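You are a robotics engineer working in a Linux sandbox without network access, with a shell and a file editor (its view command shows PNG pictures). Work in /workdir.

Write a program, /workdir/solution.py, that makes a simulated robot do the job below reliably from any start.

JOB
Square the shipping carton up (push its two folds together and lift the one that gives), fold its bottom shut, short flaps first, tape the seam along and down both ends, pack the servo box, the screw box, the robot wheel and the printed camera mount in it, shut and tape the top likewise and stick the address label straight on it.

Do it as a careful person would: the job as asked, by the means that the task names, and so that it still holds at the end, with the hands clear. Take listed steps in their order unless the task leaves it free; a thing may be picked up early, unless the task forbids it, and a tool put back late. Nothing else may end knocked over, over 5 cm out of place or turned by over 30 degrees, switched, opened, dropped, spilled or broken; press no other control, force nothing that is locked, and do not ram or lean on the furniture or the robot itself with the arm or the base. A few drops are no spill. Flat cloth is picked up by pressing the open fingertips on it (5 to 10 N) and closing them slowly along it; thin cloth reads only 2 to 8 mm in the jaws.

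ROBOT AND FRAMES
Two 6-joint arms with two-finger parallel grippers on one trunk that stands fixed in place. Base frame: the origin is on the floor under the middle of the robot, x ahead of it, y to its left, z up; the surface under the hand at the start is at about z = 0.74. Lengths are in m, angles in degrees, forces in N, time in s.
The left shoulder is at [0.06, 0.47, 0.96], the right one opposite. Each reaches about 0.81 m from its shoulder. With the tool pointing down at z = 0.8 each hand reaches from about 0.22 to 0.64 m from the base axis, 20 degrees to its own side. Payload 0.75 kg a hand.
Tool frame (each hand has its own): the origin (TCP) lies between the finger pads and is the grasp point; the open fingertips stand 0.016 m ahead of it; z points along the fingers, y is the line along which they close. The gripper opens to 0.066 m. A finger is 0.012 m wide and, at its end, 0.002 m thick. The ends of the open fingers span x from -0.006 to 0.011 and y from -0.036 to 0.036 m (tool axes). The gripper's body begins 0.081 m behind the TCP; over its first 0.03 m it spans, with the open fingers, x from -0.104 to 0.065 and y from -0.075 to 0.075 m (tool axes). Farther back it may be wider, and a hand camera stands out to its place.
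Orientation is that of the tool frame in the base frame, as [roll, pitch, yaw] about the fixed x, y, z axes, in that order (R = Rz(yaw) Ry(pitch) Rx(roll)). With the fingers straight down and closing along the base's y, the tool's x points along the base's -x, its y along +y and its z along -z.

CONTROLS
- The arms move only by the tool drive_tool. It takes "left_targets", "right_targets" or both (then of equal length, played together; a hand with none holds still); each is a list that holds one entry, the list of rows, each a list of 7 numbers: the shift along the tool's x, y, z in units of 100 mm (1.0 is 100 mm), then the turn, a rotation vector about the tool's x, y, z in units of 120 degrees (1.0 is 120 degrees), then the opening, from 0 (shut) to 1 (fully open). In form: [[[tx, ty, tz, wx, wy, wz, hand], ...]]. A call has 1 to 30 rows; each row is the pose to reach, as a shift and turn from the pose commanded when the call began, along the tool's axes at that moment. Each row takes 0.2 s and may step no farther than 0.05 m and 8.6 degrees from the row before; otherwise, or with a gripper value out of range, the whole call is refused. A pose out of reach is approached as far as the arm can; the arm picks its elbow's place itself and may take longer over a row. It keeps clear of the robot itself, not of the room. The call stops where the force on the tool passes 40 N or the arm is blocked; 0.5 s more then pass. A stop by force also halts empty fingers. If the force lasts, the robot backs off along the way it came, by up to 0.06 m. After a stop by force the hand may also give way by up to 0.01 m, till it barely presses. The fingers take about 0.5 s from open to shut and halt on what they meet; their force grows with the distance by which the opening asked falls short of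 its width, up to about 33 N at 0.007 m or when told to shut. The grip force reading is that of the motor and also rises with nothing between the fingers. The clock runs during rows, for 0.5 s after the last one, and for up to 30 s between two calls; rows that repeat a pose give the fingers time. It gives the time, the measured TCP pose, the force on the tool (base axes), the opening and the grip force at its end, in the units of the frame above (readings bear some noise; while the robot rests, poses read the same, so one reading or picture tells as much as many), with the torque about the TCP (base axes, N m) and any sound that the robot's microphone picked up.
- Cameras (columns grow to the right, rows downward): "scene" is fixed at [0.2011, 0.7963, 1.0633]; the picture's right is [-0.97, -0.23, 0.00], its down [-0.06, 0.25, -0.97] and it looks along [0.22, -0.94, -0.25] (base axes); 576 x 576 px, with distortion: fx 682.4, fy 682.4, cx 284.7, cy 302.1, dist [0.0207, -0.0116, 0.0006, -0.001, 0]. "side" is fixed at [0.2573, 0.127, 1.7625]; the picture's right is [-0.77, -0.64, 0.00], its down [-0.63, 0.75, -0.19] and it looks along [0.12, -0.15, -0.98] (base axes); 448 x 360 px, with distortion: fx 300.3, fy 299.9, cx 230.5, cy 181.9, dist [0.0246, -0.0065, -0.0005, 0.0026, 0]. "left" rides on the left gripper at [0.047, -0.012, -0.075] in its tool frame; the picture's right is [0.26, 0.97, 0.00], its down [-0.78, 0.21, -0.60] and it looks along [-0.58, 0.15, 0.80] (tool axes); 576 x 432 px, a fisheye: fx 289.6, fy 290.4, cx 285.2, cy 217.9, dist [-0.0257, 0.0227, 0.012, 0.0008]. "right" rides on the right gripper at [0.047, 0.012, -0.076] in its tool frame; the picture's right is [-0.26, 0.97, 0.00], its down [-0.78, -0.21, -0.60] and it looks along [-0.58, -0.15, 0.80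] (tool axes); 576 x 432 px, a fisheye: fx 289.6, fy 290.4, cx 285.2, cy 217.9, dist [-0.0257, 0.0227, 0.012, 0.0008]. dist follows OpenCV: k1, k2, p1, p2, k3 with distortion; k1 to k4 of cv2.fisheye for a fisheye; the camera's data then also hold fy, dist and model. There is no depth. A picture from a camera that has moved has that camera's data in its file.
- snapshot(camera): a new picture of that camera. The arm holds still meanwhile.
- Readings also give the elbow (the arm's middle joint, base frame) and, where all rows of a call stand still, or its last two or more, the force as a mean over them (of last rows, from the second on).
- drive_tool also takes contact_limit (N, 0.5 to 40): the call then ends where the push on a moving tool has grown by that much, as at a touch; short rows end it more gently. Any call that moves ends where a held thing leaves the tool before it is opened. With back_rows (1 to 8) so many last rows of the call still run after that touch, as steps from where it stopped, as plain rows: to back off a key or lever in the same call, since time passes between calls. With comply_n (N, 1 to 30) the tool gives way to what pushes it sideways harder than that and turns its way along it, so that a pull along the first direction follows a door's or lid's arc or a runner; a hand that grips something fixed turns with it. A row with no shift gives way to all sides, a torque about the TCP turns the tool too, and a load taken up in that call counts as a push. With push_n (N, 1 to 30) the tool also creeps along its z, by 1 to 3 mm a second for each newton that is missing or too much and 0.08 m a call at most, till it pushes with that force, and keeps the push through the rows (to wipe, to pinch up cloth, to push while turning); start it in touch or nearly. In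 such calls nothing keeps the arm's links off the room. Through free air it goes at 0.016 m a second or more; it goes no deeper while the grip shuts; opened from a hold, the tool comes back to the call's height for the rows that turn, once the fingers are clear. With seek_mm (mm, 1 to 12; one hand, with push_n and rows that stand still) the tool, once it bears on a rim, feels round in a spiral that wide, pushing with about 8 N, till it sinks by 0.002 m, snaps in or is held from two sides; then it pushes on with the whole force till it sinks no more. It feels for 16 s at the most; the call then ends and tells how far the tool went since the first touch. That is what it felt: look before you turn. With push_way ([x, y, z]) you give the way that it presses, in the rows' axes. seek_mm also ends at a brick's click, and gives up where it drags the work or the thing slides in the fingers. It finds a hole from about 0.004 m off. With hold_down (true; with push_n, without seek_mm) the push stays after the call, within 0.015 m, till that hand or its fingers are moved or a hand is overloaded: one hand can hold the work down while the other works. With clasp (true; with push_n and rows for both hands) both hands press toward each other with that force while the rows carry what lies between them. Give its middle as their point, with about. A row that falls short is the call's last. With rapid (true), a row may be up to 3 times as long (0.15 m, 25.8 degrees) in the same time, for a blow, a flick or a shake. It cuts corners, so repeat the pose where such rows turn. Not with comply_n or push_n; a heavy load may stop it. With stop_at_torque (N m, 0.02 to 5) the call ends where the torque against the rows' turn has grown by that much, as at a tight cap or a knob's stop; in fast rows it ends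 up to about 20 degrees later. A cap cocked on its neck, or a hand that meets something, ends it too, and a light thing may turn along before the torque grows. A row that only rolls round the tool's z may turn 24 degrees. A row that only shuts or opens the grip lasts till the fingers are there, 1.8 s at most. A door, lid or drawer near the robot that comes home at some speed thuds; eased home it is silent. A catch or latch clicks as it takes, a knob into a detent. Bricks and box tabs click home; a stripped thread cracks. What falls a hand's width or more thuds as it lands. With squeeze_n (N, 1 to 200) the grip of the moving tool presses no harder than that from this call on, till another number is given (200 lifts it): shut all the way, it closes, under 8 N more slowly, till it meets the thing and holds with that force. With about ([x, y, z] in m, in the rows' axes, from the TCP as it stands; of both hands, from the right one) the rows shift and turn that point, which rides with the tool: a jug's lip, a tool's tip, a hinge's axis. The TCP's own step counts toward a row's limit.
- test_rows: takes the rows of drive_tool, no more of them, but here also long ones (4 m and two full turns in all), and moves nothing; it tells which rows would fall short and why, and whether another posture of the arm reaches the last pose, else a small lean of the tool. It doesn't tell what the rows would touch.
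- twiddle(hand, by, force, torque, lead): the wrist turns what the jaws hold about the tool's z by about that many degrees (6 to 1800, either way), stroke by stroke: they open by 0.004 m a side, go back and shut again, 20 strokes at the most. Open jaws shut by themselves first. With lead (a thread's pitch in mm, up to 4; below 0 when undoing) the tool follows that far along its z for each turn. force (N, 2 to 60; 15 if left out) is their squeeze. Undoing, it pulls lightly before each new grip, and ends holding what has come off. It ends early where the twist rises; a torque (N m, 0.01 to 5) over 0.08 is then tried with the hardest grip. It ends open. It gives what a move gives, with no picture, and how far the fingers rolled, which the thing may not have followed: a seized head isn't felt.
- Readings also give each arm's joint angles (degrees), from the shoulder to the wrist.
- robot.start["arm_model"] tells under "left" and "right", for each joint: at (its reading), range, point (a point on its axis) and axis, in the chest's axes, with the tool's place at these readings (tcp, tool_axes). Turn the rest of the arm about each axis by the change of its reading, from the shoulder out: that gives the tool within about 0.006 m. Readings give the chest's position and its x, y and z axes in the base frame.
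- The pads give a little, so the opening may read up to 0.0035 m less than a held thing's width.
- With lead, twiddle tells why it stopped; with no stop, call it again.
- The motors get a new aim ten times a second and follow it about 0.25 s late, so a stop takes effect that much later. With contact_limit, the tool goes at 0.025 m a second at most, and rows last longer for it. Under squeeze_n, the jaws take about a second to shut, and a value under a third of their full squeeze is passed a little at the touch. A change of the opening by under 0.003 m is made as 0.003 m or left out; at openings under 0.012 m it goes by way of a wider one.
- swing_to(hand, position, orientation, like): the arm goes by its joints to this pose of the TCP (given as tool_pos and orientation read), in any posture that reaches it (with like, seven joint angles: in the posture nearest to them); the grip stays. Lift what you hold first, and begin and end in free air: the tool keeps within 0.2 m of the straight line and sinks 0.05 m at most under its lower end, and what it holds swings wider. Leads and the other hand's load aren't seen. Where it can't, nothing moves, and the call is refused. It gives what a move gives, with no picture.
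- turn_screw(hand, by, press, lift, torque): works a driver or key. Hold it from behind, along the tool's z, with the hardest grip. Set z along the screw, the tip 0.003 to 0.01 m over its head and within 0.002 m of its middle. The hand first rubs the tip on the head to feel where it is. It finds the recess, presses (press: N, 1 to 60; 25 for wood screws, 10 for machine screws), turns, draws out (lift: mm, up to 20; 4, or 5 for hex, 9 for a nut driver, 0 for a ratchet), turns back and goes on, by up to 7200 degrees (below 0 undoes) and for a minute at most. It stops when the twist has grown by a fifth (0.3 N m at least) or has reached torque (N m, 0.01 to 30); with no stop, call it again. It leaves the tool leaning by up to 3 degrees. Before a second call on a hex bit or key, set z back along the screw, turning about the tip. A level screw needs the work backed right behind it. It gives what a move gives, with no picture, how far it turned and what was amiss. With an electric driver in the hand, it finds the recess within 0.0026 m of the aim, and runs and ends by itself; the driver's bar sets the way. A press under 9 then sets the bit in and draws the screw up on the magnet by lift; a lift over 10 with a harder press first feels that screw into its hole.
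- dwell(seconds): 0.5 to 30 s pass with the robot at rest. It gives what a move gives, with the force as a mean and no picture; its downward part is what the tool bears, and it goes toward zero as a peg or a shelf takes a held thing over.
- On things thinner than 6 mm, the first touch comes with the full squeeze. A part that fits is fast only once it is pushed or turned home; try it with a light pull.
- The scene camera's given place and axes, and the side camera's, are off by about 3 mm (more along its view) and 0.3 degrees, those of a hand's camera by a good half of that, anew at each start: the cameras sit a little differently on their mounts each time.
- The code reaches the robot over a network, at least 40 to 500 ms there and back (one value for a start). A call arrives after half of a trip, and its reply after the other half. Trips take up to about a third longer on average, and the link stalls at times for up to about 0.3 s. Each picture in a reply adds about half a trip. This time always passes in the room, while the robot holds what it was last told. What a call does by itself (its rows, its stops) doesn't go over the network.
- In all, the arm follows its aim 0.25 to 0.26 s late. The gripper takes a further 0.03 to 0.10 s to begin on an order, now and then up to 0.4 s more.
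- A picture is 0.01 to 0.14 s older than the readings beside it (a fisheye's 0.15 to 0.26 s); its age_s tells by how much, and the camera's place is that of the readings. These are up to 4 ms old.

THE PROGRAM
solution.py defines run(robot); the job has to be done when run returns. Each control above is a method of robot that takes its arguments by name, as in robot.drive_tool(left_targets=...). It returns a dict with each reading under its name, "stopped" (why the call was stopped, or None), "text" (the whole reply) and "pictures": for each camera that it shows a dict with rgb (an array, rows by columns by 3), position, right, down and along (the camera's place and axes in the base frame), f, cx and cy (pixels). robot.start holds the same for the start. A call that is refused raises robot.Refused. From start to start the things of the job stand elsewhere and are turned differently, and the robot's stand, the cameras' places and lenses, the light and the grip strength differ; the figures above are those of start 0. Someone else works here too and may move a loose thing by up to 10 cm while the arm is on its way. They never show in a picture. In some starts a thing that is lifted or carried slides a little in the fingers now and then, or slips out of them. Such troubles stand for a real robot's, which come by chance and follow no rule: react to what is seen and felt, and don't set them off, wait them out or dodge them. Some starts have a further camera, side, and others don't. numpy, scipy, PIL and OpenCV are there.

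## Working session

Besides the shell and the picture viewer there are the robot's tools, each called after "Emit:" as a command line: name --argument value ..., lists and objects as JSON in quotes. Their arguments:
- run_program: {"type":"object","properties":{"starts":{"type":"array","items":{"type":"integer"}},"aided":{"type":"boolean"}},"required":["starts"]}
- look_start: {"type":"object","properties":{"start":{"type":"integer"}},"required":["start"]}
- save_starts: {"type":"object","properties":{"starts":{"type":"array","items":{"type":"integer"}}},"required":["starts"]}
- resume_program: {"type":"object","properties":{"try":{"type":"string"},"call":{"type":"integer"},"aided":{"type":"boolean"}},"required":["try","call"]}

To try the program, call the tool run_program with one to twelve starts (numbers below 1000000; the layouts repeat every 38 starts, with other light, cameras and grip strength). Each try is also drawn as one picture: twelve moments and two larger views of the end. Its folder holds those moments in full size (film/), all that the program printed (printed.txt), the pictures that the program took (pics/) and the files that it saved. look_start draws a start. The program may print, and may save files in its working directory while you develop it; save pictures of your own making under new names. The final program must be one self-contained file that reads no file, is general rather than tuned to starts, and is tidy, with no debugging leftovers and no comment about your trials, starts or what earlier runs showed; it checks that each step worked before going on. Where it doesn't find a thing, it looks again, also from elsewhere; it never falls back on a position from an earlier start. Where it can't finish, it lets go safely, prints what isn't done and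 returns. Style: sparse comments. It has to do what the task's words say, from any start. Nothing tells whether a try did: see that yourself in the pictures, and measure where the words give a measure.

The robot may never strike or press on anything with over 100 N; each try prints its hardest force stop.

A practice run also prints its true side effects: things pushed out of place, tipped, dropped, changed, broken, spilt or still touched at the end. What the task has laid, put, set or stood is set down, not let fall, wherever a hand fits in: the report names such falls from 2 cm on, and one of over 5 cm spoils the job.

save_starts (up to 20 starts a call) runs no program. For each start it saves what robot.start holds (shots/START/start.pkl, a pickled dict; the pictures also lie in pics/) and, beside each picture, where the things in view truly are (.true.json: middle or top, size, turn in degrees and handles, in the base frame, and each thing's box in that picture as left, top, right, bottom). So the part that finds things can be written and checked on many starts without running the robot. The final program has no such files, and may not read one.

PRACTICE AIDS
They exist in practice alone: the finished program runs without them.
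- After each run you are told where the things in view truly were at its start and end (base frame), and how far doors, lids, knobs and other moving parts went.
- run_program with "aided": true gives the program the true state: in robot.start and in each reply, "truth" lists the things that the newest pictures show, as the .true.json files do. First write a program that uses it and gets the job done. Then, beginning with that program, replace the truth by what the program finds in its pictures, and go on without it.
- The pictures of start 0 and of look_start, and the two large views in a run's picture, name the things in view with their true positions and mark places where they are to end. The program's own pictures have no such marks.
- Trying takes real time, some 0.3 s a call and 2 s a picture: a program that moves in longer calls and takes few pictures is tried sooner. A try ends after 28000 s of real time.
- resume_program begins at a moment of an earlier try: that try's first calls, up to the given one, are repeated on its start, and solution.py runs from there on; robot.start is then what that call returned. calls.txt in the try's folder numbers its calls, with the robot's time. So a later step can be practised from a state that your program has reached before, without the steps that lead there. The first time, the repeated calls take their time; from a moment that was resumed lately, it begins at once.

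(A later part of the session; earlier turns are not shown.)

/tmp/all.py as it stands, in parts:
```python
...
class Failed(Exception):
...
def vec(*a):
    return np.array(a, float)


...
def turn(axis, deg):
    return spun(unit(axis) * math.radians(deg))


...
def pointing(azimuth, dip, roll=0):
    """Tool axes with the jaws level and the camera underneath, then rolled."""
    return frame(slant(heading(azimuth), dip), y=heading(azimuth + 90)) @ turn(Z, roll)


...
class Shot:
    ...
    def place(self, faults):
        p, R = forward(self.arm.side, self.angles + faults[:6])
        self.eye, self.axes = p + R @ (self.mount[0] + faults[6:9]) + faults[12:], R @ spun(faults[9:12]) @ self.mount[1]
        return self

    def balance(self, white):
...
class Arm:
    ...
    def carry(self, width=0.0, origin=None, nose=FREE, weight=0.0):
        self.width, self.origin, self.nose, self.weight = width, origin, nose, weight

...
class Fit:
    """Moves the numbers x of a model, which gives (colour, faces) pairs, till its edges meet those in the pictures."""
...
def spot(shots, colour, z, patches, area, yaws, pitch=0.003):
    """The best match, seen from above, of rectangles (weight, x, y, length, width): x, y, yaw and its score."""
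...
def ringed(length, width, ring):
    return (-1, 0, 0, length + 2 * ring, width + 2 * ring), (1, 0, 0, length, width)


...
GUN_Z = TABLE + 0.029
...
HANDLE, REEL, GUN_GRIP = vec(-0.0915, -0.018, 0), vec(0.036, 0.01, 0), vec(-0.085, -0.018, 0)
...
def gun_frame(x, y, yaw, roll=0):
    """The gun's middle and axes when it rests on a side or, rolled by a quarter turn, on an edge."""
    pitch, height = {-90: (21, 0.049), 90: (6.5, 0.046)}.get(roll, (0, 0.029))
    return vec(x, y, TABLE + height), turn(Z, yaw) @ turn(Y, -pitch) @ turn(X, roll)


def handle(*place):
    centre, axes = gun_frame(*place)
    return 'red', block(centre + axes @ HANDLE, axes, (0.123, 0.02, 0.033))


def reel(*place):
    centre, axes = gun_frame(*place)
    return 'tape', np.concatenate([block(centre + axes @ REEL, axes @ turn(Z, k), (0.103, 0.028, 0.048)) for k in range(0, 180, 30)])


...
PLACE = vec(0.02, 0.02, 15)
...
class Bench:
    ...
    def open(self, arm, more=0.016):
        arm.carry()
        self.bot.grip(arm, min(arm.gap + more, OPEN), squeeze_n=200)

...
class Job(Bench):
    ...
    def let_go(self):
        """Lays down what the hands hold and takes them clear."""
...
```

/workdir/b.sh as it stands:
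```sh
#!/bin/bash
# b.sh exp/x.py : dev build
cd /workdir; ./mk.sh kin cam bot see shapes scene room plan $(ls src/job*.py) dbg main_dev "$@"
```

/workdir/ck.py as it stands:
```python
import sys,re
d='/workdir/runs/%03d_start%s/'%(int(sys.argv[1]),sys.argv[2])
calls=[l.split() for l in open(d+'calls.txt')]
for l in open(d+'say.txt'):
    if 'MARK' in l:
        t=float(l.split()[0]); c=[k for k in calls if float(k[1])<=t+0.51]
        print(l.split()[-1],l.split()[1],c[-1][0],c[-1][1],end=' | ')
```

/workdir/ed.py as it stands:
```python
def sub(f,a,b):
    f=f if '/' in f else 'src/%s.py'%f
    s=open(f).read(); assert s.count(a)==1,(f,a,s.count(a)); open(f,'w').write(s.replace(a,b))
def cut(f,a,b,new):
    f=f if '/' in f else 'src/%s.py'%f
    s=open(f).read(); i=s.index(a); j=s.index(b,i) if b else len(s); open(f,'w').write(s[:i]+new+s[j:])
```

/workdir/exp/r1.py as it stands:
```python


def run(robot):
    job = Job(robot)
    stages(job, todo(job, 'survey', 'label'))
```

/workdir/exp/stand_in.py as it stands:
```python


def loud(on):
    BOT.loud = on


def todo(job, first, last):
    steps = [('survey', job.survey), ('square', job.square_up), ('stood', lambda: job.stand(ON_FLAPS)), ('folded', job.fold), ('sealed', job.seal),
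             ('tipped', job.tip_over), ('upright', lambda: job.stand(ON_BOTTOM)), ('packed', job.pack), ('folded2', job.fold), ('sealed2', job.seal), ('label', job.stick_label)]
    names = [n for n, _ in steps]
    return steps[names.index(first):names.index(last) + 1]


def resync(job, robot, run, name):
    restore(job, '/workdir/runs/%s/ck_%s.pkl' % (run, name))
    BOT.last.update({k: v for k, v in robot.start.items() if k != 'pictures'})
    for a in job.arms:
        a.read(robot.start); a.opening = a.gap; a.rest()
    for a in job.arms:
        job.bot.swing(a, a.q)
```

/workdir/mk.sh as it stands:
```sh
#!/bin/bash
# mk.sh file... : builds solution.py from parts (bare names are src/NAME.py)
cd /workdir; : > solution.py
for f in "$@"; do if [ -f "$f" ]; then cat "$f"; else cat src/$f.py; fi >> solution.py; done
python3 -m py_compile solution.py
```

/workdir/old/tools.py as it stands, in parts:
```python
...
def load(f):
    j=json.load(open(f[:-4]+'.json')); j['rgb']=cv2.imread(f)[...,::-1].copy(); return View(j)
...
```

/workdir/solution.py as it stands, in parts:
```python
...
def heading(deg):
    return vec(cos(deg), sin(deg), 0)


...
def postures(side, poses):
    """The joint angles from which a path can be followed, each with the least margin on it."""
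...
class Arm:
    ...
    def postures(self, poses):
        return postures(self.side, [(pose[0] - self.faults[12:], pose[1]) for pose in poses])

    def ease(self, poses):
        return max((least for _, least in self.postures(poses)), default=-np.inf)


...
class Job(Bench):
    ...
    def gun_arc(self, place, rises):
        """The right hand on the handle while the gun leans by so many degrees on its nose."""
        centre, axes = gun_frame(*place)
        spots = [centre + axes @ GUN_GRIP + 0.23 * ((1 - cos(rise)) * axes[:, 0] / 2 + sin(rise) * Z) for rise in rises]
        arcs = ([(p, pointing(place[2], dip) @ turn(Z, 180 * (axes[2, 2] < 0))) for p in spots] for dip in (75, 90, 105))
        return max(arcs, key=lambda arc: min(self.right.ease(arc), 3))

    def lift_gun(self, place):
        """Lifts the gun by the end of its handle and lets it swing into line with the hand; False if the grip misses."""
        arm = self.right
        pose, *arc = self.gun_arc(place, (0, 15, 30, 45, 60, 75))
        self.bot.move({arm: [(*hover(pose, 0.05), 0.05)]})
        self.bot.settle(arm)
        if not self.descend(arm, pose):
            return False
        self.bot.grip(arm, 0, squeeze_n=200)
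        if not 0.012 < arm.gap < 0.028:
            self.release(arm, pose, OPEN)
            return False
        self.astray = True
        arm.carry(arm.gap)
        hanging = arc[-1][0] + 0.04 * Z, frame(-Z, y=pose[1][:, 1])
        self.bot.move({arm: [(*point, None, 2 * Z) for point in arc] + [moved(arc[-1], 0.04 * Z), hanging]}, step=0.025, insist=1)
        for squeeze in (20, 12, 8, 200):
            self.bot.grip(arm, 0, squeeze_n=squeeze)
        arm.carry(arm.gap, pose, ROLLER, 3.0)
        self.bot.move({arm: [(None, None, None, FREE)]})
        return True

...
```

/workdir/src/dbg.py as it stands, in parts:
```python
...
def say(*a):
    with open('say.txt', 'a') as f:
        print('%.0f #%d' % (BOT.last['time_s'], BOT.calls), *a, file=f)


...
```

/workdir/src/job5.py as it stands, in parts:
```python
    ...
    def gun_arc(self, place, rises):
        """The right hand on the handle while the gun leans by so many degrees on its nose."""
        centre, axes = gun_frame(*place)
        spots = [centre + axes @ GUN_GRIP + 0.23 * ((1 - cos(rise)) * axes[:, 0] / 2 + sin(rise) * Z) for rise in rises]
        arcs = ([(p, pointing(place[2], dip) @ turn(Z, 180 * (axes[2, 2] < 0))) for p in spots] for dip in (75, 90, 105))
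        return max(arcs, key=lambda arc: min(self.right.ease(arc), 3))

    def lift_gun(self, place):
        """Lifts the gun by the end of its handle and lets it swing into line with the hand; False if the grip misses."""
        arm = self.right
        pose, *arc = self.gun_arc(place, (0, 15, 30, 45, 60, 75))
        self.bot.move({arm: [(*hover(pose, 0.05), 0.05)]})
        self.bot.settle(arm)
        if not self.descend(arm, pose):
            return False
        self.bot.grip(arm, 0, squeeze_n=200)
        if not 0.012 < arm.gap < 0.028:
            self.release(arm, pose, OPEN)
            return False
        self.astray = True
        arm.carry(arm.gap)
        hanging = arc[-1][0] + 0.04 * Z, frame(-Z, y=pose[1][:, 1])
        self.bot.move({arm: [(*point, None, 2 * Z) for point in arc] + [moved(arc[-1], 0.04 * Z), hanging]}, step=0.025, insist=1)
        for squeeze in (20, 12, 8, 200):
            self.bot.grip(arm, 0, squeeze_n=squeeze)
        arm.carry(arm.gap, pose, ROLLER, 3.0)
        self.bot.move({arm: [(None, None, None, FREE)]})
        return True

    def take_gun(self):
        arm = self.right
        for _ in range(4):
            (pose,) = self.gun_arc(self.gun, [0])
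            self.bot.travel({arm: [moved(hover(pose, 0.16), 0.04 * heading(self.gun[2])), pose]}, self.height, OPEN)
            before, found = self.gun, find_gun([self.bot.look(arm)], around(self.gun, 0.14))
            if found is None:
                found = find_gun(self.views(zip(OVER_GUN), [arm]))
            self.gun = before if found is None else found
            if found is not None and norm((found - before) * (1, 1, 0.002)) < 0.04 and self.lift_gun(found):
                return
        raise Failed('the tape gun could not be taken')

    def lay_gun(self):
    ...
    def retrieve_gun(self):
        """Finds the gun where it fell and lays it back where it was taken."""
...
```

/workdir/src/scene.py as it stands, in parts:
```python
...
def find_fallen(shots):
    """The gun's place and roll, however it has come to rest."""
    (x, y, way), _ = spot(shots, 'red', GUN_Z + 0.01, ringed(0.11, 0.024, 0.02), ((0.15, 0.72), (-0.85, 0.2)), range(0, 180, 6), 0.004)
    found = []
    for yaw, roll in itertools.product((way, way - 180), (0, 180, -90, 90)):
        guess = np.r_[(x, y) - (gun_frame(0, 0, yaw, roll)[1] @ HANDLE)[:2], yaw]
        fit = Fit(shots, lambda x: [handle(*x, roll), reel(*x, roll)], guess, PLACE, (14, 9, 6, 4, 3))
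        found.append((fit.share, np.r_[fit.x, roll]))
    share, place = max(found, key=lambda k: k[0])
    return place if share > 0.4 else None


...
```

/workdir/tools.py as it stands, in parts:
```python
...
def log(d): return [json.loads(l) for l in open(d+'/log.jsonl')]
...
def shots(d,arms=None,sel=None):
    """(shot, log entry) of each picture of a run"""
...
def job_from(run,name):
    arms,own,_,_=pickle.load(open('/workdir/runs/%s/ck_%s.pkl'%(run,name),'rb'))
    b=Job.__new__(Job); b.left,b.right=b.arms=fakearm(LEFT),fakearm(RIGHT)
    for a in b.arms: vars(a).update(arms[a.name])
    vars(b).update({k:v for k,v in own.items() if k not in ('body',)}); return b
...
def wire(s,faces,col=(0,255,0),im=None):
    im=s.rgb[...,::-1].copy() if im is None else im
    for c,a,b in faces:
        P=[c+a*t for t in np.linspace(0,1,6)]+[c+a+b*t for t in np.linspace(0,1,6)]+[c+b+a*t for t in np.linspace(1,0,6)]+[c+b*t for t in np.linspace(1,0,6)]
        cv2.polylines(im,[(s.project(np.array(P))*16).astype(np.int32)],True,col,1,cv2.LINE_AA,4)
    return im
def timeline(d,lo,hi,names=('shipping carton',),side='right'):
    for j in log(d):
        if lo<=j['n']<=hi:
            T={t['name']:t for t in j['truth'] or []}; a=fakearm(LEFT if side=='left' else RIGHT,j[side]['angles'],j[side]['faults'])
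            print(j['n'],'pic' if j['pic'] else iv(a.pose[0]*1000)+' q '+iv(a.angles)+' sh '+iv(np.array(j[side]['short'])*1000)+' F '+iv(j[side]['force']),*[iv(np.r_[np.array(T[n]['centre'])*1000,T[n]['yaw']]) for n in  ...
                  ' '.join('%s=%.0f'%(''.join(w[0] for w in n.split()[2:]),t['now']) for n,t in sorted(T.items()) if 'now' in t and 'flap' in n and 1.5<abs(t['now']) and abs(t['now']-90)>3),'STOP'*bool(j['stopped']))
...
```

```bash
cd /workdir && cat > t22.py <<'EOF'
from tools import *
d='runs/076_start41'
b=job_from('071_start41','folded')
L=[j for j in log(d) if j['pic']]
sel=[k for k,j in enumerate(L) if 391<=j['n']<=401]
S=[]
for s,j in shots(d,{a.name:a for a in b.arms},sel=sel):
    s.balance(s.arm.white); s.fingers=s.arm.fingers; S.append(s)
print(len(S))
(x, y, way), _ = spot(S, 'red', GUN_Z + 0.01, ringed(0.11, 0.024, 0.02), ((0.15, 0.72), (-0.85, 0.2)), range(0, 180, 6), 0.004)
for yaw, roll in itertools.product((way, way - 180), (0, 180, -90, 90)):
    guess = np.r_[(x, y) - (gun_frame(0, 0, yaw, roll)[1] @ HANDLE)[:2], yaw]
    fit = Fit(S, lambda x: [handle(*x, roll), reel(*x, roll)], guess, PLACE, (14, 9, 6, 4, 3))
    print(yaw,roll,fit.x.round(3),round(fit.share,2),fit.count)
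ims=[]
for s in S:
    im=wire(s,handle(0.338,-0.39,-3,180)[1]); im=wire(s,reel(0.338,-0.39,-3,180)[1][:6],(255,0,0),im); ims.append(cv2.resize(im,None,fx=.7,fy=.7))
cv2.imwrite('v/a.png',np.vstack([np.hstack(ims[:3]),np.hstack(ims[3:5]+[ims[0]*0])]))
EOF
python3 t22.py
```

```text
5
174.0 0 [  0.138  -0.371 175.674] 0.4 240
174.0 180 [  0.141  -0.335 175.58 ] 0.4 238
174.0 -90 [  0.133  -0.348 169.887] 0.33 174
174.0 90 [  0.158  -0.369 182.674] 0.3 176
-6.0 0 [  0.324  -0.358 -10.553] 0.13 270
-6.0 180 [ 0.335 -0.387 -5.313] 0.24 468
-6.0 -90 [ 0.333 -0.385 -7.791] 0.19 324
-6.0 90 [ 0.336 -0.381 -9.466] 0.2 300
```

View /workdir/v/a.png

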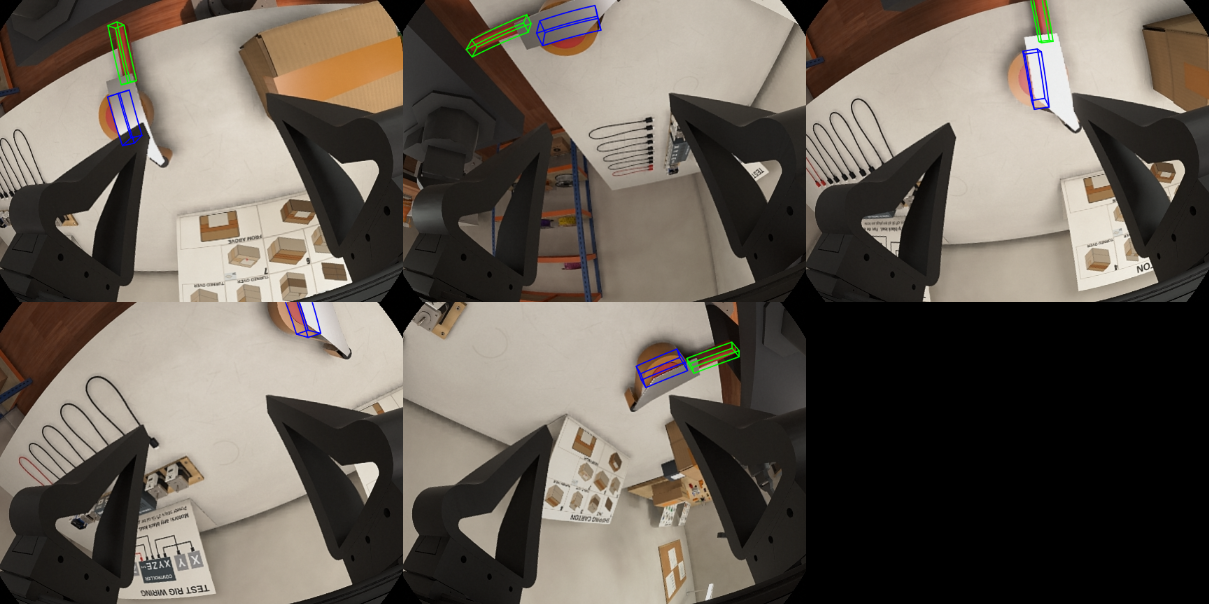

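```bash
cd /workdir && cat > t22.py <<'EOF'
from tools import *
b=job_from('071_start41','folded')
for d in ('runs/076_start41','runs/075_start41'):
  ends=[(int(l.split()[1][1:]),l.split('true')[1].strip()) for l in open(d+'/say.txt') if ' fallen ' in l]
  L=[j for j in log(d) if j['pic']]
  for n,tr in ends[:8]:
    sel=[k for k,j in enumerate(L) if j['n']<=n][-5:]
    S=[]
    for s,j in shots(d,{a.name:a for a in b.arms},sel=sel):
        s.balance(s.arm.white); s.fingers=s.arm.fingers; S.append(s)
    (x, y, way), _ = spot(S, 'red', GUN_Z + 0.01, ringed(0.11, 0.024, 0.02), ((0.15, 0.72), (-0.85, 0.2)), range(0, 180, 6), 0.004)
    R=[]
    for yaw, roll in itertools.product((way, way - 180), (0, 180, -90, 90)):
        guess = np.r_[(x, y) - (gun_frame(0, 0, yaw, roll)[1] @ HANDLE)[:2], yaw]
        fit = Fit(S, lambda x: [handle(*x, roll), reel(*x, roll)], guess, PLACE, (14, 9, 6, 4, 3))
        R.append((fit.count,round(fit.share,2),int(fit.x[2]),roll))
    print(tr,'|',sorted(R)[::-1][:3])
EOF
python3 t22.py 2>&1 | sed 's/np.float64//g'
```

```text
492,-508,789 -74 tilt 90 | [(1166, (0.56), -73, -90), (500, (0.27), -62, 90), (410, (0.28), -57, 180)]
431,-527,769 -101 tilt 0 | [(912, (0.49), -101, 0), (640, (0.25), -100, -90), (576, (0.26), -101, 180)]
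470,-553,789 -81 tilt 90 | [(854, (0.59), -80, -90), (584, (0.47), -81, 90), (460, (0.28), -69, 180)]
403,-565,769 -111 tilt 0 | [(942, (0.49), -112, 0), (620, (0.3), -111, 180), (564, (0.27), 68, 0)]
465,-439,789 -85 tilt 90 | [(736, (0.54), -84, -90), (542, (0.42), -86, 90), (366, (0.22), -77, 0)]
402,-446,769 -116 tilt 0 | [(936, (0.51), -116, 0), (460, (0.23), -115, 180), (448, (0.29), 64, 180)]
338,-390,767 -3 tilt 175 | [(468, (0.24), -5, 180), (324, (0.19), -7, -90), (300, (0.2), -9, 90)]
492,-508,789 -74 tilt 90 | [(876, (0.59), -72, -90), (476, (0.25), -62, 90), (398, (0.27), -57, 180)]
377,-535,769 -83 tilt 0 | [(1114, (0.57), -83, 0), (720, (0.4), -83, 180), (700, (0.41), 96, 0)]
428,-426,789 -66 tilt 90 | [(772, (0.57), -64, -90), (522, (0.37), -66, 90), (428, (0.27), -53, 180)]
383,-441,789 -83 tilt 90 | [(938, (0.62), -82, -90), (748, (0.45), -83, 90), (578, (0.31), -83, 0)]
332,-443,789 -99 tilt 90 | [(1326, (0.63), -98, -90), (1152, (0.58), -99, 90), (478, (0.25), -99, 0)]
281,-431,789 -113 tilt 90 | [(1338, (0.71), -112, -90), (1122, (0.61), -112, 90), (446, (0.25), 71, -90)]
224,-397,789 -101 tilt 80 | [(664, (0.49), -100, -90), (522, (0.37), -100, 90), (498, (0.43), -105, 180)]
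```

```bash
cd /workdir && python3 - <<'EOF'
from ed import *
sub('scene', "found.append((fit.share, np.r_[fit.x, roll]))\n    share, place = max(found, key=lambda k: k[0])\n    return place if share > 0.4 else None",
 "found.append((fit.count, np.r_[fit.x, roll]))\n    count, place = max(found, key=lambda k: k[0])\n    return place if count > 200 else None")
sub('job5', "        raise Failed('the tape gun could not be taken')", "        self.astray = True\n        raise Failed('the tape gun could not be taken')")
EOF
cat > exp/r3.py <<'EOF'


def run(robot):
    job = Job(robot)
    resync(job, robot, '071_start41', 'folded')
    job.gun = vec(0.467, -0.436, -5)
    job.right.carry(); job.astray = True
    job.let_go()
    job.retrieve_gun()
    job.take_gun()
    job.lay_gun()
    job.let_go()
EOF
./b.sh exp/stand_in.py exp/r3.py; python3 ck.py 076 41 2>&1 | tail -3; sed -n '1,3p' runs/076_start41/calls.txt | cut -c1-150; grep -n snapshot runs/076_start41/calls.txt | cut -c1-80 | sed -n '1,200p' | awk -F'[ :]+' '{printf "%s ", $2}'; grep -c . runs/076_start41/calls.txt; head -3 runs/076_start41/say.txt; grep " 8[5-9][0-9]" runs/076_start41/calls.txt | cut -c1-60 | tail -32 | head -24
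```

```text
1 0.8 s swing_to
2 1.6 s swing_to
3 4.7 s drive_tool
4 5 7 8 10 11 13 14 16 31 45 46 52 53 86 87 97 98 113 114 130 131 146 147 161 162 173 174 179 190 192 196 200 203 205 207 209 211 213 215 217 233 240 241 243 244 255 256 267 268 279 280 286 296 298 301 303 306 308 310 312 314 316 318 320 335 348 350 352 354 356 369 371 373 375 377 397 420 422 424 426 428 441 443 445 447 449 469 492 494 496 498 500 515 517 519 521 523 544 567 569 571 573 575 595 597 599 601 603 605 607 609 611 613 615 617 619 621 623 625 627 629 631 633 635 637 639 641 657
513 #182 fallen 488,-508,-73,-90 true 492,-508,789 -74 tilt 90
531 #191 topple 431,-527,769 -101 tilt 0
550 #203 fallen 427,-526,-102,0 true 431,-527,769 -101 tilt 0
550 850.0 s drive_tool
551 851.0 s drive_tool
552 852.0 s drive_tool
553 853.1 s drive_tool
554 853.9 s drive_tool
555 856.5 s drive_tool
556 858.0 s drive_tool
557 859.6 s dwell
558 860.4 s drive_tool
559 861.4 s drive_tool
560 862.9 s drive_tool
561 863.7 s drive_tool
562 864.7 s drive_tool
563 866.1 s drive_tool
564 868.1 s drive_tool
565 869.5 s drive_tool
566 871.8 s drive_tool
567 871.9 s snapshot
568 875.6 s drive_tool
569 875.7 s snapshot
570 880.1 s drive_tool
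571 880.2 s snapshot
572 882.3 s drive_tool
573 882.4 s snapshot
```

Emit:
resume_program --try "076_start41" --call 565 --aided true

```text
start 41: the program crashed; ended at 901 s after 21 calls; force stops 0; side effects: tape gun is still touched; picture: runs/077_start41/film.png
truly, at the start (base frame, m): shipping carton middle [0.457, -0.099, 0.742], turned -109.0 degrees; servo box middle [0.302, 0.055, 0.754], turned -160.0 degrees; shipping carton inside top [0.415, -0.084, 0.818], turned -109.0 degrees; screw box middle [0.322, 0.291, 0.756], turned -98.0 degrees; robot wheel middle [0.372, 0.178, 0.751], turned -68.0 degrees; printed camera mount middle [0.438, 0.083, 0.757], turned 93.0 degrees; address label middle [0.497, 0.291, 0.815], turned -86.0 degrees; label feeder middle [0.522, 0.292, 0.777], turned -86.0 degrees; shipping carton front bottom flap middle [0.373, -0.069, 0.742], turned to 0.0 degrees (shut 90.0, open 0.0); shipping carton left bottom flap middle [0.387, -0.042, 0.748], turned to 0.0 degrees (shut 90.0, open 0.0); shipping carton back bottom flap middle [0.324, -0.211, 0.751], turned to 0.0 degrees (shut 90.0, open 0.0); shipping carton right bottom flap middle [0.318, -0.24, 0.744], turned to -0.0 degrees (shut 90.0, open 0.0); shipping carton left wall middle [0.467, -0.07, 0.748], turned to 2.0 degrees (shut 90.0, open 0.0); shipping carton back wall middle [0.408, -0.24, 0.751], turned to 178.0 degrees (shut 90.0, open 0.0); shipping carton right wall middle [0.398, -0.269, 0.744], turned to 2.0 degrees (shut 90.0, open 0.0); shipping carton left top flap middle [0.547, -0.098, 0.748], turned to 0.0 degrees (shut 90.0, open 0.0)
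truly, at the end (base frame, m): shipping carton middle [0.441, -0.011, 0.866], turned 102.0 degrees; servo box middle [0.278, 0.163, 0.754], turned -180.0 degrees; shipping carton inside top [0.366, -0.027, 0.911], turned 102.0 degrees; screw box middle [0.322, 0.291, 0.756], turned -98.0 degrees; robot wheel middle [0.372, 0.178, 0.751], turned -68.0 degrees; printed camera mount middle [0.399, 0.278, 0.757], turned 90.0 degrees; address label middle [0.497, 0.291, 0.815], turned -86.0 degrees; shipping carton right wall middle [0.344, 0.074, 0.866], turned to 92.3 degrees (shut 90.0, open 0.0); red tape gun middle [0.331, -0.461, 0.767], turned 9.0 degrees; shipping carton right bottom flap middle [0.354, 0.037, 0.912], turned to 92.0 degrees (shut 90.0, open 0.0); label feeder middle [0.522, 0.292, 0.777], turned -86.0 degrees; motor plug middle [0.504, -0.805, 0.746], turned -90.0 degrees; motor lead middle [0.384, -0.83, 0.743]; shipping carton right top flap middle [0.345, 0.074, 0.782], turned to -0.0 degrees (shut 90.0, open 0.0); shipping carton front bottom flap middle [0.404, -0.019, 0.917], turned to 90.4 degrees (shut 90.0, open 0.0); shipping carton back bottom flap middle [0.33, -0.042, 0.917], turned to 90.3 degrees (shut 90.0, open 0.0)
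truly, parts that move: shipping carton front bottom flap turns from 90 (shut) to 0 (open) degrees: 0 at the start, 0 to 90.4 on the way, 90.4 at the end; shipping carton left bottom flap turns from 90 (shut) to 0 (open) degrees: 0 at the start, 0 to 91.5 on the way, 91.4 at the end; shipping carton back bottom flap turns from 90 (shut) to 0 (open) degrees: 0 at the start, 0 to 90.3 on the way, 90.3 at the end; shipping carton right bottom flap turns from 90 (shut) to 0 (open) degrees: -0 at the start, -0 to 92 on the way, 92 at the end; shipping carton left wall turns from 90 (shut) to 0 (open) degrees: 2 at the start, 2 to 92.3 on the way, 92.3 at the end; shipping carton back wall turns from 90 (shut) to 0 (open) degrees: 178 at the start, 87.7 to 178 on the way, 87.7 at the end; shipping carton right wall turns from 90 (shut) to 0 (open) degrees: 2 at the start, 2 to 92.3 on the way, 92.3 at the end; shipping carton left top flap turns from 90 (shut) to 0 (open) degrees: 0 at the start, 0 to 0 on the way, 0 at the end
Traceback (most recent call last):
  File "solution.py", line 2343, in run
    job.retrieve_gun()
    ~~~~~~~~~~~~~~~~^^
  File "solution.py", line 2200, in new
    r = old(self, *a, **k)
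  File "solution.py", line 1735, in retrieve_gun
    self.bot.travel({self.right: [hover(arc[0])] + arc}, self.height, OPEN)
    ~~~~~~~~~~~~~~~^^^^^^^^^^^^^^^^^^^^^^^^^^^^^^^^^^^^^^^^^^^^^^^^^^^^^^^^
  File "solution.py", line 490, in travel
    ways = {arm: self.route(arm, path, height, opening) for arm, path in paths.items()}
                 ~~~~~~~~~~^^^^^^^^^^^^^^^^^^^^^^^^^^^^
  File "solution.py", line 484, in route
    if self.swing(arm, q1):
       ~~~~~~~~~~^^^^^^^^^
  File "solution.py", line 459, in swing
    p, R = arm.command(*arm.posed(q), FREE)
           ~~~~~~~~~~~^^^^^^^^^^^^^^^^^^^^^
  File "solution.py", line 343, in command
    raise Failed('the %s hand cannot reach %s' % (self.name, np.round(p, 2)))
<run_path>.Failed: the right hand cannot reach [ 0.24 -0.45  1.05]
```

```bash
cd /workdir && cat runs/077_start41/say.txt | cut -c1-200; ls runs/077_start41/film | tail -3; cat src/kin.py | sed -n '60,167p'
```

```text
898 #182 fallen 327,-458,8,180 true 331,-461,767 9 tilt 176
09_825s.png
10_870s.png
11_901s.png

def slant(way, dip):
    return unit(way) * cos(dip) - Z * sin(dip)


def wrap(deg, period=360):
    return (deg + period / 2) % period - period / 2


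def rotvec(R):
    return Rot.from_matrix(R).as_rotvec()


def angle_between(Ra, Rb):
    return math.degrees(math.acos(np.clip((np.trace(Ra.T @ Rb) - 1) / 2, -1, 1)))


def frame(z, x=None, y=None):
    z = unit(z)
    if x is not None:
        x = unit(x - z * (z @ x))
        return np.column_stack([x, np.cross(z, x), z])
    y = unit(y - z * (z @ y))
    return np.column_stack([np.cross(y, z), y, z])


def pointing(azimuth, dip, roll=0):
    """Tool axes with the jaws level and the camera underneath, then rolled."""
    return frame(slant(heading(azimuth), dip), y=heading(azimuth + 90)) @ turn(Z, roll)


# -------------------------------------------------------------- kinematics

UPPER, FORE, HAND, CRANK = 0.30594, 0.3, 0.2, math.atan2(0.06, 0.3)
Q_LOW, Q_HIGH = vec(-175, -104, 14, -175, -105, -175), vec(175, 70, 163, 175, 126, 175)
MIRROR = {LEFT: np.diag([1.0, -1.0, 1.0]), RIGHT: np.eye(3)}
FLANGE = turn(Y, 90)


def shoulder(side):
    return vec(0.06, 0.47 * side, 0.96)


def links(side, q):
    """Shoulder, elbow, wrist and TCP, and the tool's axes."""
    a, M = np.radians(q), MIRROR[side]
    R = spun(Z * a[0])
    elbow = R @ spun(Y * (a[1] + CRANK)) @ Z * UPPER
    R = R @ spun(Y * (a[1] + a[2] - math.pi / 2))
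    wrist = elbow + R[:, 0] * FORE
    R = R @ spun(X * a[3]) @ spun(Y * a[4]) @ spun(X * a[5]) @ FLANGE
    return np.array([0 * Z, elbow, wrist, wrist + R[:, 2] * HAND]) @ M + shoulder(side), M @ R @ M


def forward(side, q):
    points, R = links(side, q)
    return points[3], R


def inverse(side, p, R):
    """Both wrist postures for a pose, not checked against the limits."""
    M = MIRROR[side]
    R = M @ R @ M
    w = M @ (p - shoulder(side)) - R[:, 2] * HAND
    d = norm(w)
    if not 0.05 < d < UPPER + FORE - 1e-4:
        return []
    bend = math.acos((d * d - UPPER ** 2 - FORE ** 2) / (2 * UPPER * FORE))
    lean = math.atan2(norm(w[:2]), w[2]) - math.atan2(FORE * math.sin(bend), UPPER + FORE * math.cos(bend))
    q = [math.atan2(w[1], w[0]), lean - CRANK, bend + CRANK]
    W = (spun(Z * q[0]) @ spun(Y * (q[1] + q[2] - math.pi / 2))).T @ R @ FLANGE.T
    b = math.acos(np.clip(W[0, 0], -1, 1))
    a, c = math.atan2(W[1, 0], -W[2, 0]), math.atan2(W[0, 1], W[0, 2])
    return [wrap(np.degrees(q + [a, b, c])), wrap(np.degrees(q + [a + math.pi, -b, c + math.pi]))]


def margin(q):
    return np.minimum(q - Q_LOW, Q_HIGH - q).min()


def follow(side, q, p, R):
    """The posture for a pose that continues from q, or None."""
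    return min((q + wrap(s - q) for s in inverse(side, p, R)), key=lambda s: np.abs(s - q).sum(), default=None)


def postures(side, poses):
    """The joint angles from which a path can be followed, each with the least margin on it."""
    found = []
    for first in inverse(side, *poses[0][:2]):
        q, least = first, np.inf
        for pose in poses:
            q = follow(side, q, *pose[:2])
            if q is None:
                return []
            wrist = pose[0] - HAND * pose[1][:, 2]
            least = min(least, margin(q), q[4] * np.sign(first[4]) - 5, 600 * max(wrist[2] - 0.915, wrist[0] - 0.21))
        found.append((first, least))
    return found


def torques(side, q, forces):
    """Joint torques that carry the arm and give forces at points of the tool."""
    def work(q):
        points, R = links(side, q)
        return 6.9 * points[1, 2] + 8.8 * points[2, 2] + sum(
            force @ (points[3] + R @ point) for force, point in [(7.8 * Z, vec(-0.015, 0, -0.115))] + forces)
    now = work(q)
    return np.array([work(q + step) - now for step in np.eye(6) * 0.01]) / math.radians(0.01)
```

```bash
cd /workdir && python3 - <<'EOF'
from ed import *
sub('job5', "arcs = ([(p, pointing(place[2], dip) @ turn(Z, 180 * (axes[2, 2] < 0))) for p in spots] for dip in (75, 90, 105))",
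 "arcs = ([(p, pointing(place[2] + skew, dip, 180 * (axes[2, 2] < 0))) for p in spots] for skew in (0, 16, -16) for dip in (75, 90, 105))")
EOF
./b.sh exp/stand_in.py exp/r3.py
```

```text
(no output)
```

Emit:
resume_program --try "076_start41" --call 565 --aided true

```text
start 41: the program crashed; ended at 1069 s after 94 calls; force stops 0; side effects: tape gun is still touched; picture: runs/078_start41/film.png
truly, at the start (base frame, m): shipping carton middle [0.457, -0.099, 0.742], turned -109.0 degrees; servo box middle [0.302, 0.055, 0.754], turned -160.0 degrees; shipping carton inside top [0.415, -0.084, 0.818], turned -109.0 degrees; screw box middle [0.322, 0.291, 0.756], turned -98.0 degrees; robot wheel middle [0.372, 0.178, 0.751], turned -68.0 degrees; printed camera mount middle [0.438, 0.083, 0.757], turned 93.0 degrees; address label middle [0.497, 0.291, 0.815], turned -86.0 degrees; label feeder middle [0.522, 0.292, 0.777], turned -86.0 degrees; shipping carton front bottom flap middle [0.373, -0.069, 0.742], turned to 0.0 degrees (shut 90.0, open 0.0); shipping carton left bottom flap middle [0.387, -0.042, 0.748], turned to 0.0 degrees (shut 90.0, open 0.0); shipping carton back bottom flap middle [0.324, -0.211, 0.751], turned to 0.0 degrees (shut 90.0, open 0.0); shipping carton right bottom flap middle [0.318, -0.24, 0.744], turned to -0.0 degrees (shut 90.0, open 0.0); shipping carton left wall middle [0.467, -0.07, 0.748], turned to 2.0 degrees (shut 90.0, open 0.0); shipping carton back wall middle [0.408, -0.24, 0.751], turned to 178.0 degrees (shut 90.0, open 0.0); shipping carton right wall middle [0.398, -0.269, 0.744], turned to 2.0 degrees (shut 90.0, open 0.0); shipping carton left top flap middle [0.547, -0.098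, 0.748], turned to 0.0 degrees (shut 90.0, open 0.0)
truly, at the end (base frame, m): shipping carton middle [0.441, -0.011, 0.866], turned 102.0 degrees; servo box middle [0.278, 0.163, 0.754], turned -180.0 degrees; shipping carton inside top [0.366, -0.027, 0.911], turned 102.0 degrees; screw box middle [0.322, 0.291, 0.756], turned -98.0 degrees; robot wheel middle [0.372, 0.178, 0.751], turned -68.0 degrees; printed camera mount middle [0.399, 0.278, 0.757], turned 90.0 degrees; address label middle [0.497, 0.291, 0.815], turned -86.0 degrees; red tape gun middle [0.331, -0.461, 0.767], turned 8.0 degrees; shipping carton right wall middle [0.344, 0.074, 0.866], turned to 92.3 degrees (shut 90.0, open 0.0); shipping carton left wall middle [0.389, -0.135, 0.866], turned to 92.3 degrees (shut 90.0, open 0.0); shipping carton left top flap middle [0.389, -0.135, 0.782], turned to 0.0 degrees (shut 90.0, open 0.0); shipping carton right bottom flap middle [0.354, 0.037, 0.912], turned to 92.0 degrees (shut 90.0, open 0.0); label feeder middle [0.522, 0.292, 0.777], turned -86.0 degrees; shipping carton left bottom flap middle [0.38, -0.098, 0.912], turned to 91.4 degrees (shut 90.0, open 0.0); shipping carton right top flap middle [0.345, 0.074, 0.782], turned to -0.0 degrees (shut 90.0, open 0.0); shipping carton back wall middle [0.292, -0.05, 0.866], turned to 87.7 degrees (shut 90.0, open 0.0)
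truly, parts that move: shipping carton front bottom flap turns from 90 (shut) to 0 (open) degrees: 0 at the start, 0 to 90.4 on the way, 90.4 at the end; shipping carton left bottom flap turns from 90 (shut) to 0 (open) degrees: 0 at the start, 0 to 91.4 on the way, 91.4 at the end; shipping carton back bottom flap turns from 90 (shut) to 0 (open) degrees: 0 at the start, 0 to 90.3 on the way, 90.3 at the end; shipping carton right bottom flap turns from 90 (shut) to 0 (open) degrees: -0 at the start, -0 to 92 on the way, 92 at the end; shipping carton left wall turns from 90 (shut) to 0 (open) degrees: 2 at the start, 2 to 92.3 on the way, 92.3 at the end; shipping carton back wall turns from 90 (shut) to 0 (open) degrees: 178 at the start, 87.7 to 178 on the way, 87.7 at the end; shipping carton right wall turns from 90 (shut) to 0 (open) degrees: 2 at the start, 2 to 92.3 on the way, 92.3 at the end; shipping carton left top flap turns from 90 (shut) to 0 (open) degrees: 0 at the start, 0 to 0 on the way, 0 at the end
Traceback (most recent call last):
  File "solution.py", line 2343, in run
    job.retrieve_gun()
    ~~~~~~~~~~~~~~~~^^
  File "solution.py", line 2200, in new
    r = old(self, *a, **k)
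  File "solution.py", line 1738, in retrieve_gun
    raise Failed('the tape gun could not be picked up again')
<run_path>.Failed: the tape gun could not be picked up again
```

```bash
cd /workdir && cat runs/078_start41/say.txt | cut -c1-200; python3 - <<'EOF'
from tools import *
timeline('runs/078_start41',180,192,('red tape gun',))
EOF
```

```text
898 #182 fallen 327,-458,8,180 true 331,-461,767 9 tilt 176
914 #188 SHORT right hand out of reach, approached as far as the arm can: row 1 (row 1: the arm would meet the robot's body; short by 0.016 m and 0.0 degrees)
938 #200 fallen 327,-459,8,180 true 331,-461,767 9 tilt 176
951 #203 SHORT right hand out of reach, approached as far as the arm can: row 2 (row 2: the arm would meet the robot's body; short by 0.003 m and 0.0 degrees)
952 #204 SHORT right hand out of reach, approached as far as the arm can: row 1 (row 1: the arm would meet the robot's body; short by 0.016 m and 0.0 degrees)
976 #216 fallen 327,-459,8,180 true 331,-461,767 9 tilt 176
991 #221 SHORT right hand out of reach, approached as far as the arm can: row 1 (row 1: the arm would meet the robot's body; short by 0.017 m and 1.0 degrees)
1015 #233 fallen 327,-459,8,180 true 331,-461,767 9 tilt 176
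1029 #237 SHORT right hand out of reach, approached as far as the arm can: row 1 (row 1: the arm would meet the robot's body; short by 0.003 m and 0.0 degrees)
1030 #238 SHORT right hand out of reach, approached as far as the arm can: row 1 (row 1: the arm would meet the robot's body; short by 0.015 m and 0.0 degrees)
1054 #250 fallen 327,-459,8,180 true 331,-461,767 8 tilt 176
1068 #255 SHORT right hand out of reach, approached as far as the arm can: row 1 (row 1: the arm would meet the robot's body; short by 0.015 m and 0.0 degrees)
180 pic 331,-461,767,9  
181 401,-660,1056 q -42,11,81,25,97,-114 sh -1,0,0 F -6,6,-3 331,-461,767,9  
182 pic 331,-461,767,9  
183 314,-549,1051 q -25,-14,107,10,91,23 sh -74,96,-182 F 6,-2,3 331,-461,767,9  
184 239,-454,869 q 6,-21,150,-1,49,159 sh 1,1,0 F 2,-1,2 331,-461,767,9  
185 237,-452,822 q 6,-11,155,-1,35,159 sh 3,0,-3 F 0,0,3 331,-461,767,9  
186 243,-453,819 q 6,-9,154,-1,33,158 sh -3,1,0 F -4,-1,3 331,-461,767,9  
187 240,-453,819 q 6,-10,155,-1,33,158 sh 0,0,0 F 3,0,-4 331,-461,767,9  
188 240,-453,819 q 6,-10,155,-1,33,159 sh 0,0,-42 F 2,0,-4 331,-461,767,9  
189 243,-452,830 q 6,-12,154,-1,36,159 sh -3,-1,-1 F 0,0,-7 331,-461,767,9  
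190 301,-334,947 q 27,-8,121,3,70,102 sh 59,114,113 F -5,-2,-2 331,-461,767,9  
191 360,-219,1063 q 36,13,73,7,103,34 sh 0,-1,-3 F -8,-6,-4  
192 pic  
```

```bash
cd /workdir && python3 - <<'EOF'
from ed import *
cut('job5', "        arcs = ([(p, pointing(place[2] + skew", "    def lift_gun", '''        arcs = {(skew, dip): [(p, pointing(place[2] + skew, dip, 180 * (axes[2, 2] < 0))) for p in spots] for skew in (0, 16, -16) for dip in (75, 90, 105)}
        return arcs[max(arcs, key=lambda k: min(self.right.ease(arcs[k]), 15) - abs(k[0]) / 2 - k[1] / 10)]

''')
EOF
./b.sh exp/stand_in.py exp/r3.py; python3 - <<'EOF'
from tools import *
import importlib.util,runpy
G=runpy.run_path('solution.py')
import glob
j=G['Job'].__new__(G['Job']); 
a=G['Arm'].__new__(G['Arm']); a.side=G['RIGHT']; a.faults=np.zeros(15); j.right=a
out=[]
for s in range(38):
    T={}
    for f in glob.glob('shots/%d/pics/*.true.json'%s):
        d=json.load(open(f)); d=d if isinstance(d,list) else d.get('things',d)
        for t in d:
            if 'gun' in t['name']: T=t
    if not T: continue
    c=T.get('centre') or T.get('middle'); place=vec(c[0],c[1],T['yaw'])
    r=[]
    for rises in ([0],(0,15,30,45,60,75),(80,68,56,44,32,20,10,4,0)):
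        arc=j.gun_arc(place,rises); z=arc[0][1][:,2]; r.append('%d/%d'%(round(np.degrees(np.arccos(z@heading(place[2])))),a.ease(arc)))
    out.append('%d:%s'%(s,' '.join(r)))
print(' | '.join(out))
arc=j.gun_arc(vec(.327,-.458,8,180),(0,15,30,45,60,75)); print(a.postures(arc))
EOF
```

```text
37:90/24 90/24 90/24
[(array([  5.6989,   5.052 , 156.4798,   0.    ,  18.4682, 161.6989]), np.float64(6.5201543429706135)), (array([   5.6989,    5.052 ,  156.4798, -180.    ,  -18.4682,  -18.3011]), np.float64(-5.0))]
```

```bash
cd /workdir && python3 - <<'EOF'
from ed import *
cut('job5', "        arcs = {(skew, dip):", "    def lift_gun", '''        arcs = ([(p, pointing(place[2] + skew, dip, 180 * (axes[2, 2] < 0))) for p in spots] for skew in (0, 16, -16) for dip in (75, 90, 105))
        return max(arcs, key=lambda arc: min(self.right.ease(arc), 3))

''')
EOF
sed -n 60,100p src/dbg.py | head -5 >/dev/null; cat src/main_dev.py | sed -n 1,120p; ./b.sh exp/stand_in.py exp/r1.py
```

```text
def _wrap(cls, name, after=None):
    old = getattr(cls, name)
    def new(self, *a, **k):
        r = old(self, *a, **k)
        say(name, *(after(self, r, *a) if after else ()))
        return r
    setattr(cls, name, new)


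_best_fit = best_fit
def best_fit(*a, **k):
    f = _best_fit(*a, **k)
    say('fit', iv(f.x * np.r_[1000, 1000, np.ones(len(f.x) - 2)]), 'share %.2f' % f.share, *state())
    return f


_move = Robot.move
def _moved(self, ways, *a, **k):
    r = _move(self, ways, *a, **k)
    self.moved = list(ways)
    if self.heard.strip() and not self.loud: say('~', self.heard.strip()[7:], gun_state(JOB).split('ro')[-1])
    if getattr(self, 'loud', False) and not k.get('spin') == 8: hands('')
    return r
Robot.move = _moved


def stages(job, todo, ck=None):
    import traceback
    if ck: restore(job, '/workdir/runs/%s/ck_%s.pkl' % ck)
    for name, step in todo:
        for k in range(TRIES):
            try:
                if k: job.let_go(); job.review()
                step()
                mark(job, name)
                break
            except Exception as e:
                say('FAILED', repr(e), *[l.strip()[20:] for l in traceback.format_exc().split('\n') if 'line' in l][-4:] * (not isinstance(e, Failed) or 'reach [' in repr(e) or 'way of' in repr(e) or 'slipped' in repr(e)))
                if k == 0: mark(job, 'failed_' + name)
                if k + 1 == TRIES or not isinstance(e, Failed): return print('FAILED', repr(e))
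    job.let_go()


TRIES = 4


def true_rim(job):
    top, u, w = job.rim(); c = truth().get('shipping carton')
    if not c: return top, u, w
    u = heading(c['yaw']) * np.sign(heading(c['yaw']) @ u); w = np.cross(Z, u); f = np.array(c['centre'])
    return f + w * 0.0769 * np.sign((top - f) @ w) + TALL / 2 * Z, u, w


def gun_state(job):
    from scipy.optimize import least_squares
    g = truth().get('red tape gun')
    if not g or not job.right.weight: return ''
    p, R = job.right.pose
    c, h, H = np.array(g['centre']), np.array(g['handles'][0]), np.column_stack([Z, Y, -X])
    def held(x):
        G = R @ turn(Y, x[2]) @ turn(X, x[3]) @ H
        return p - G @ (GUN_GRIP + vec(x[0], 0, x[1])) + R[:, 1] * x[4], G
    def res(x):
        o, G = held(x)
        return np.r_[(o - c) / 0.001, (o + G @ vec(-0.094, -0.018, 0) - h) / 0.001, x / vec(0.02, 0.02, 20, 20, 0.003)]
    G = held(least_squares(res, np.zeros(5), x_scale=[0.01, 0.01, 5, 5, 0.01]).x)[1]
    ro = c + G @ vec(0.141, -0.05, 0); top, u, w = true_rim(job); B = np.column_stack([u, w, Z]); g = B.T @ G
    return 'n %s/%s ro %s phi %.0f/%.0f' % (iv(R.T @ (ro - p) * 1000), iv(job.right.nose * 1000), iv((ro - top - 0.003 * Z) @ B * 1000), math.degrees(math.atan2(-g[2, 0], -g[0, 0])), math.degrees(math.asin(g[2, 2])))


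_hands = hands
def hands(tag=''):
    _hands(tag + ' ' + (gun_state(JOB) if 'JOB' in globals() else ''))
_jinit = Job.__init__
def _jstart(self, robot):
    _jinit(self, robot)
    global JOB
    JOB = self
Job.__init__ = _jstart
for _n in ('fold_short', 'crease', 'fold_long', 'hold_shut', 'take_gun', 'lay_gun', 'tape', 'stand', 'spread', 'tip_over'):
    _wrap(Job, _n, lambda s, r, *a: state())
_wrap(Job, 'lower', lambda s, r, *a: (a[0], r, iv(s.right.short * 1000), iv(s.box * np.r_[1000, 1000, np.ones(6)]), *state()))
_least = least_tape
def least_tape(*a):
    r = _least(*a); say('least_tape %.2f' % r); return r
_tape = Job.tape
def _taping(self):
    truth(['scene']); r = _tape(self); truth(['scene']); return r
Job.tape = _taping
_see_roller = Job.see_roller
def _sr(self, *a):
    r = _see_roller(self, *a)
    if not r: say('NO ROLLER', a)
    truth(['scene'] * 0)
    return r
Job.see_roller = _sr
def label_state():
    T = truth(['scene']); l, c = T.get('address label'), T.get('shipping carton')
    if not l or not c: return (l and iv(np.array(l['centre']) * 1000),)
    top, u, w = true_rim(JOB)
    return 'label', iv((np.array(l['centre']) - top) @ np.column_stack([u, w, Z]) * 1000), 'yaw %.0f' % wrap(l['yaw'] - c['yaw'] - 90, 180), l['foot_top_z']
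for _n in ('take_label', 'lay_label', 'smooth_label'):
    _wrap(Job, _n, lambda s, r, *a: (r, *label_state()))
for _n in ('bend', 'drag', 'nudge', 'search'):
    _wrap(Job, _n, lambda s, r, *a: ())
def item_state(s, r, arm, name, grasp, *a):
    t = truth().get(name.replace('camera', 'printed camera'))
    return arm.name[0], name[:5], r, grasp[:2], iv(s.items[name] * (1000, 1000, 1)), t and iv(np.array(t['centre']) * 1000)
for _n in ('pick', 'shift'):
    _wrap(Job, _n, item_state)
def gun_truth():
    g = truth().get('red tape gun')
    return g and '%s %.0f tilt %s' % (iv(np.array(g['centre']) * 1000), g['yaw'], g.get('tilt'))
_fallen = find_fallen
def find_fallen(shots):
    r = _fallen(shots); say('fallen', r if r is None else iv(r * (1000, 1000, 1, 1)), 'true', gun_truth()); return r
for _n in ('topple', 'retrieve_gun'):
    _wrap(Job, _n, lambda s, r, *a: (gun_truth(),))
```

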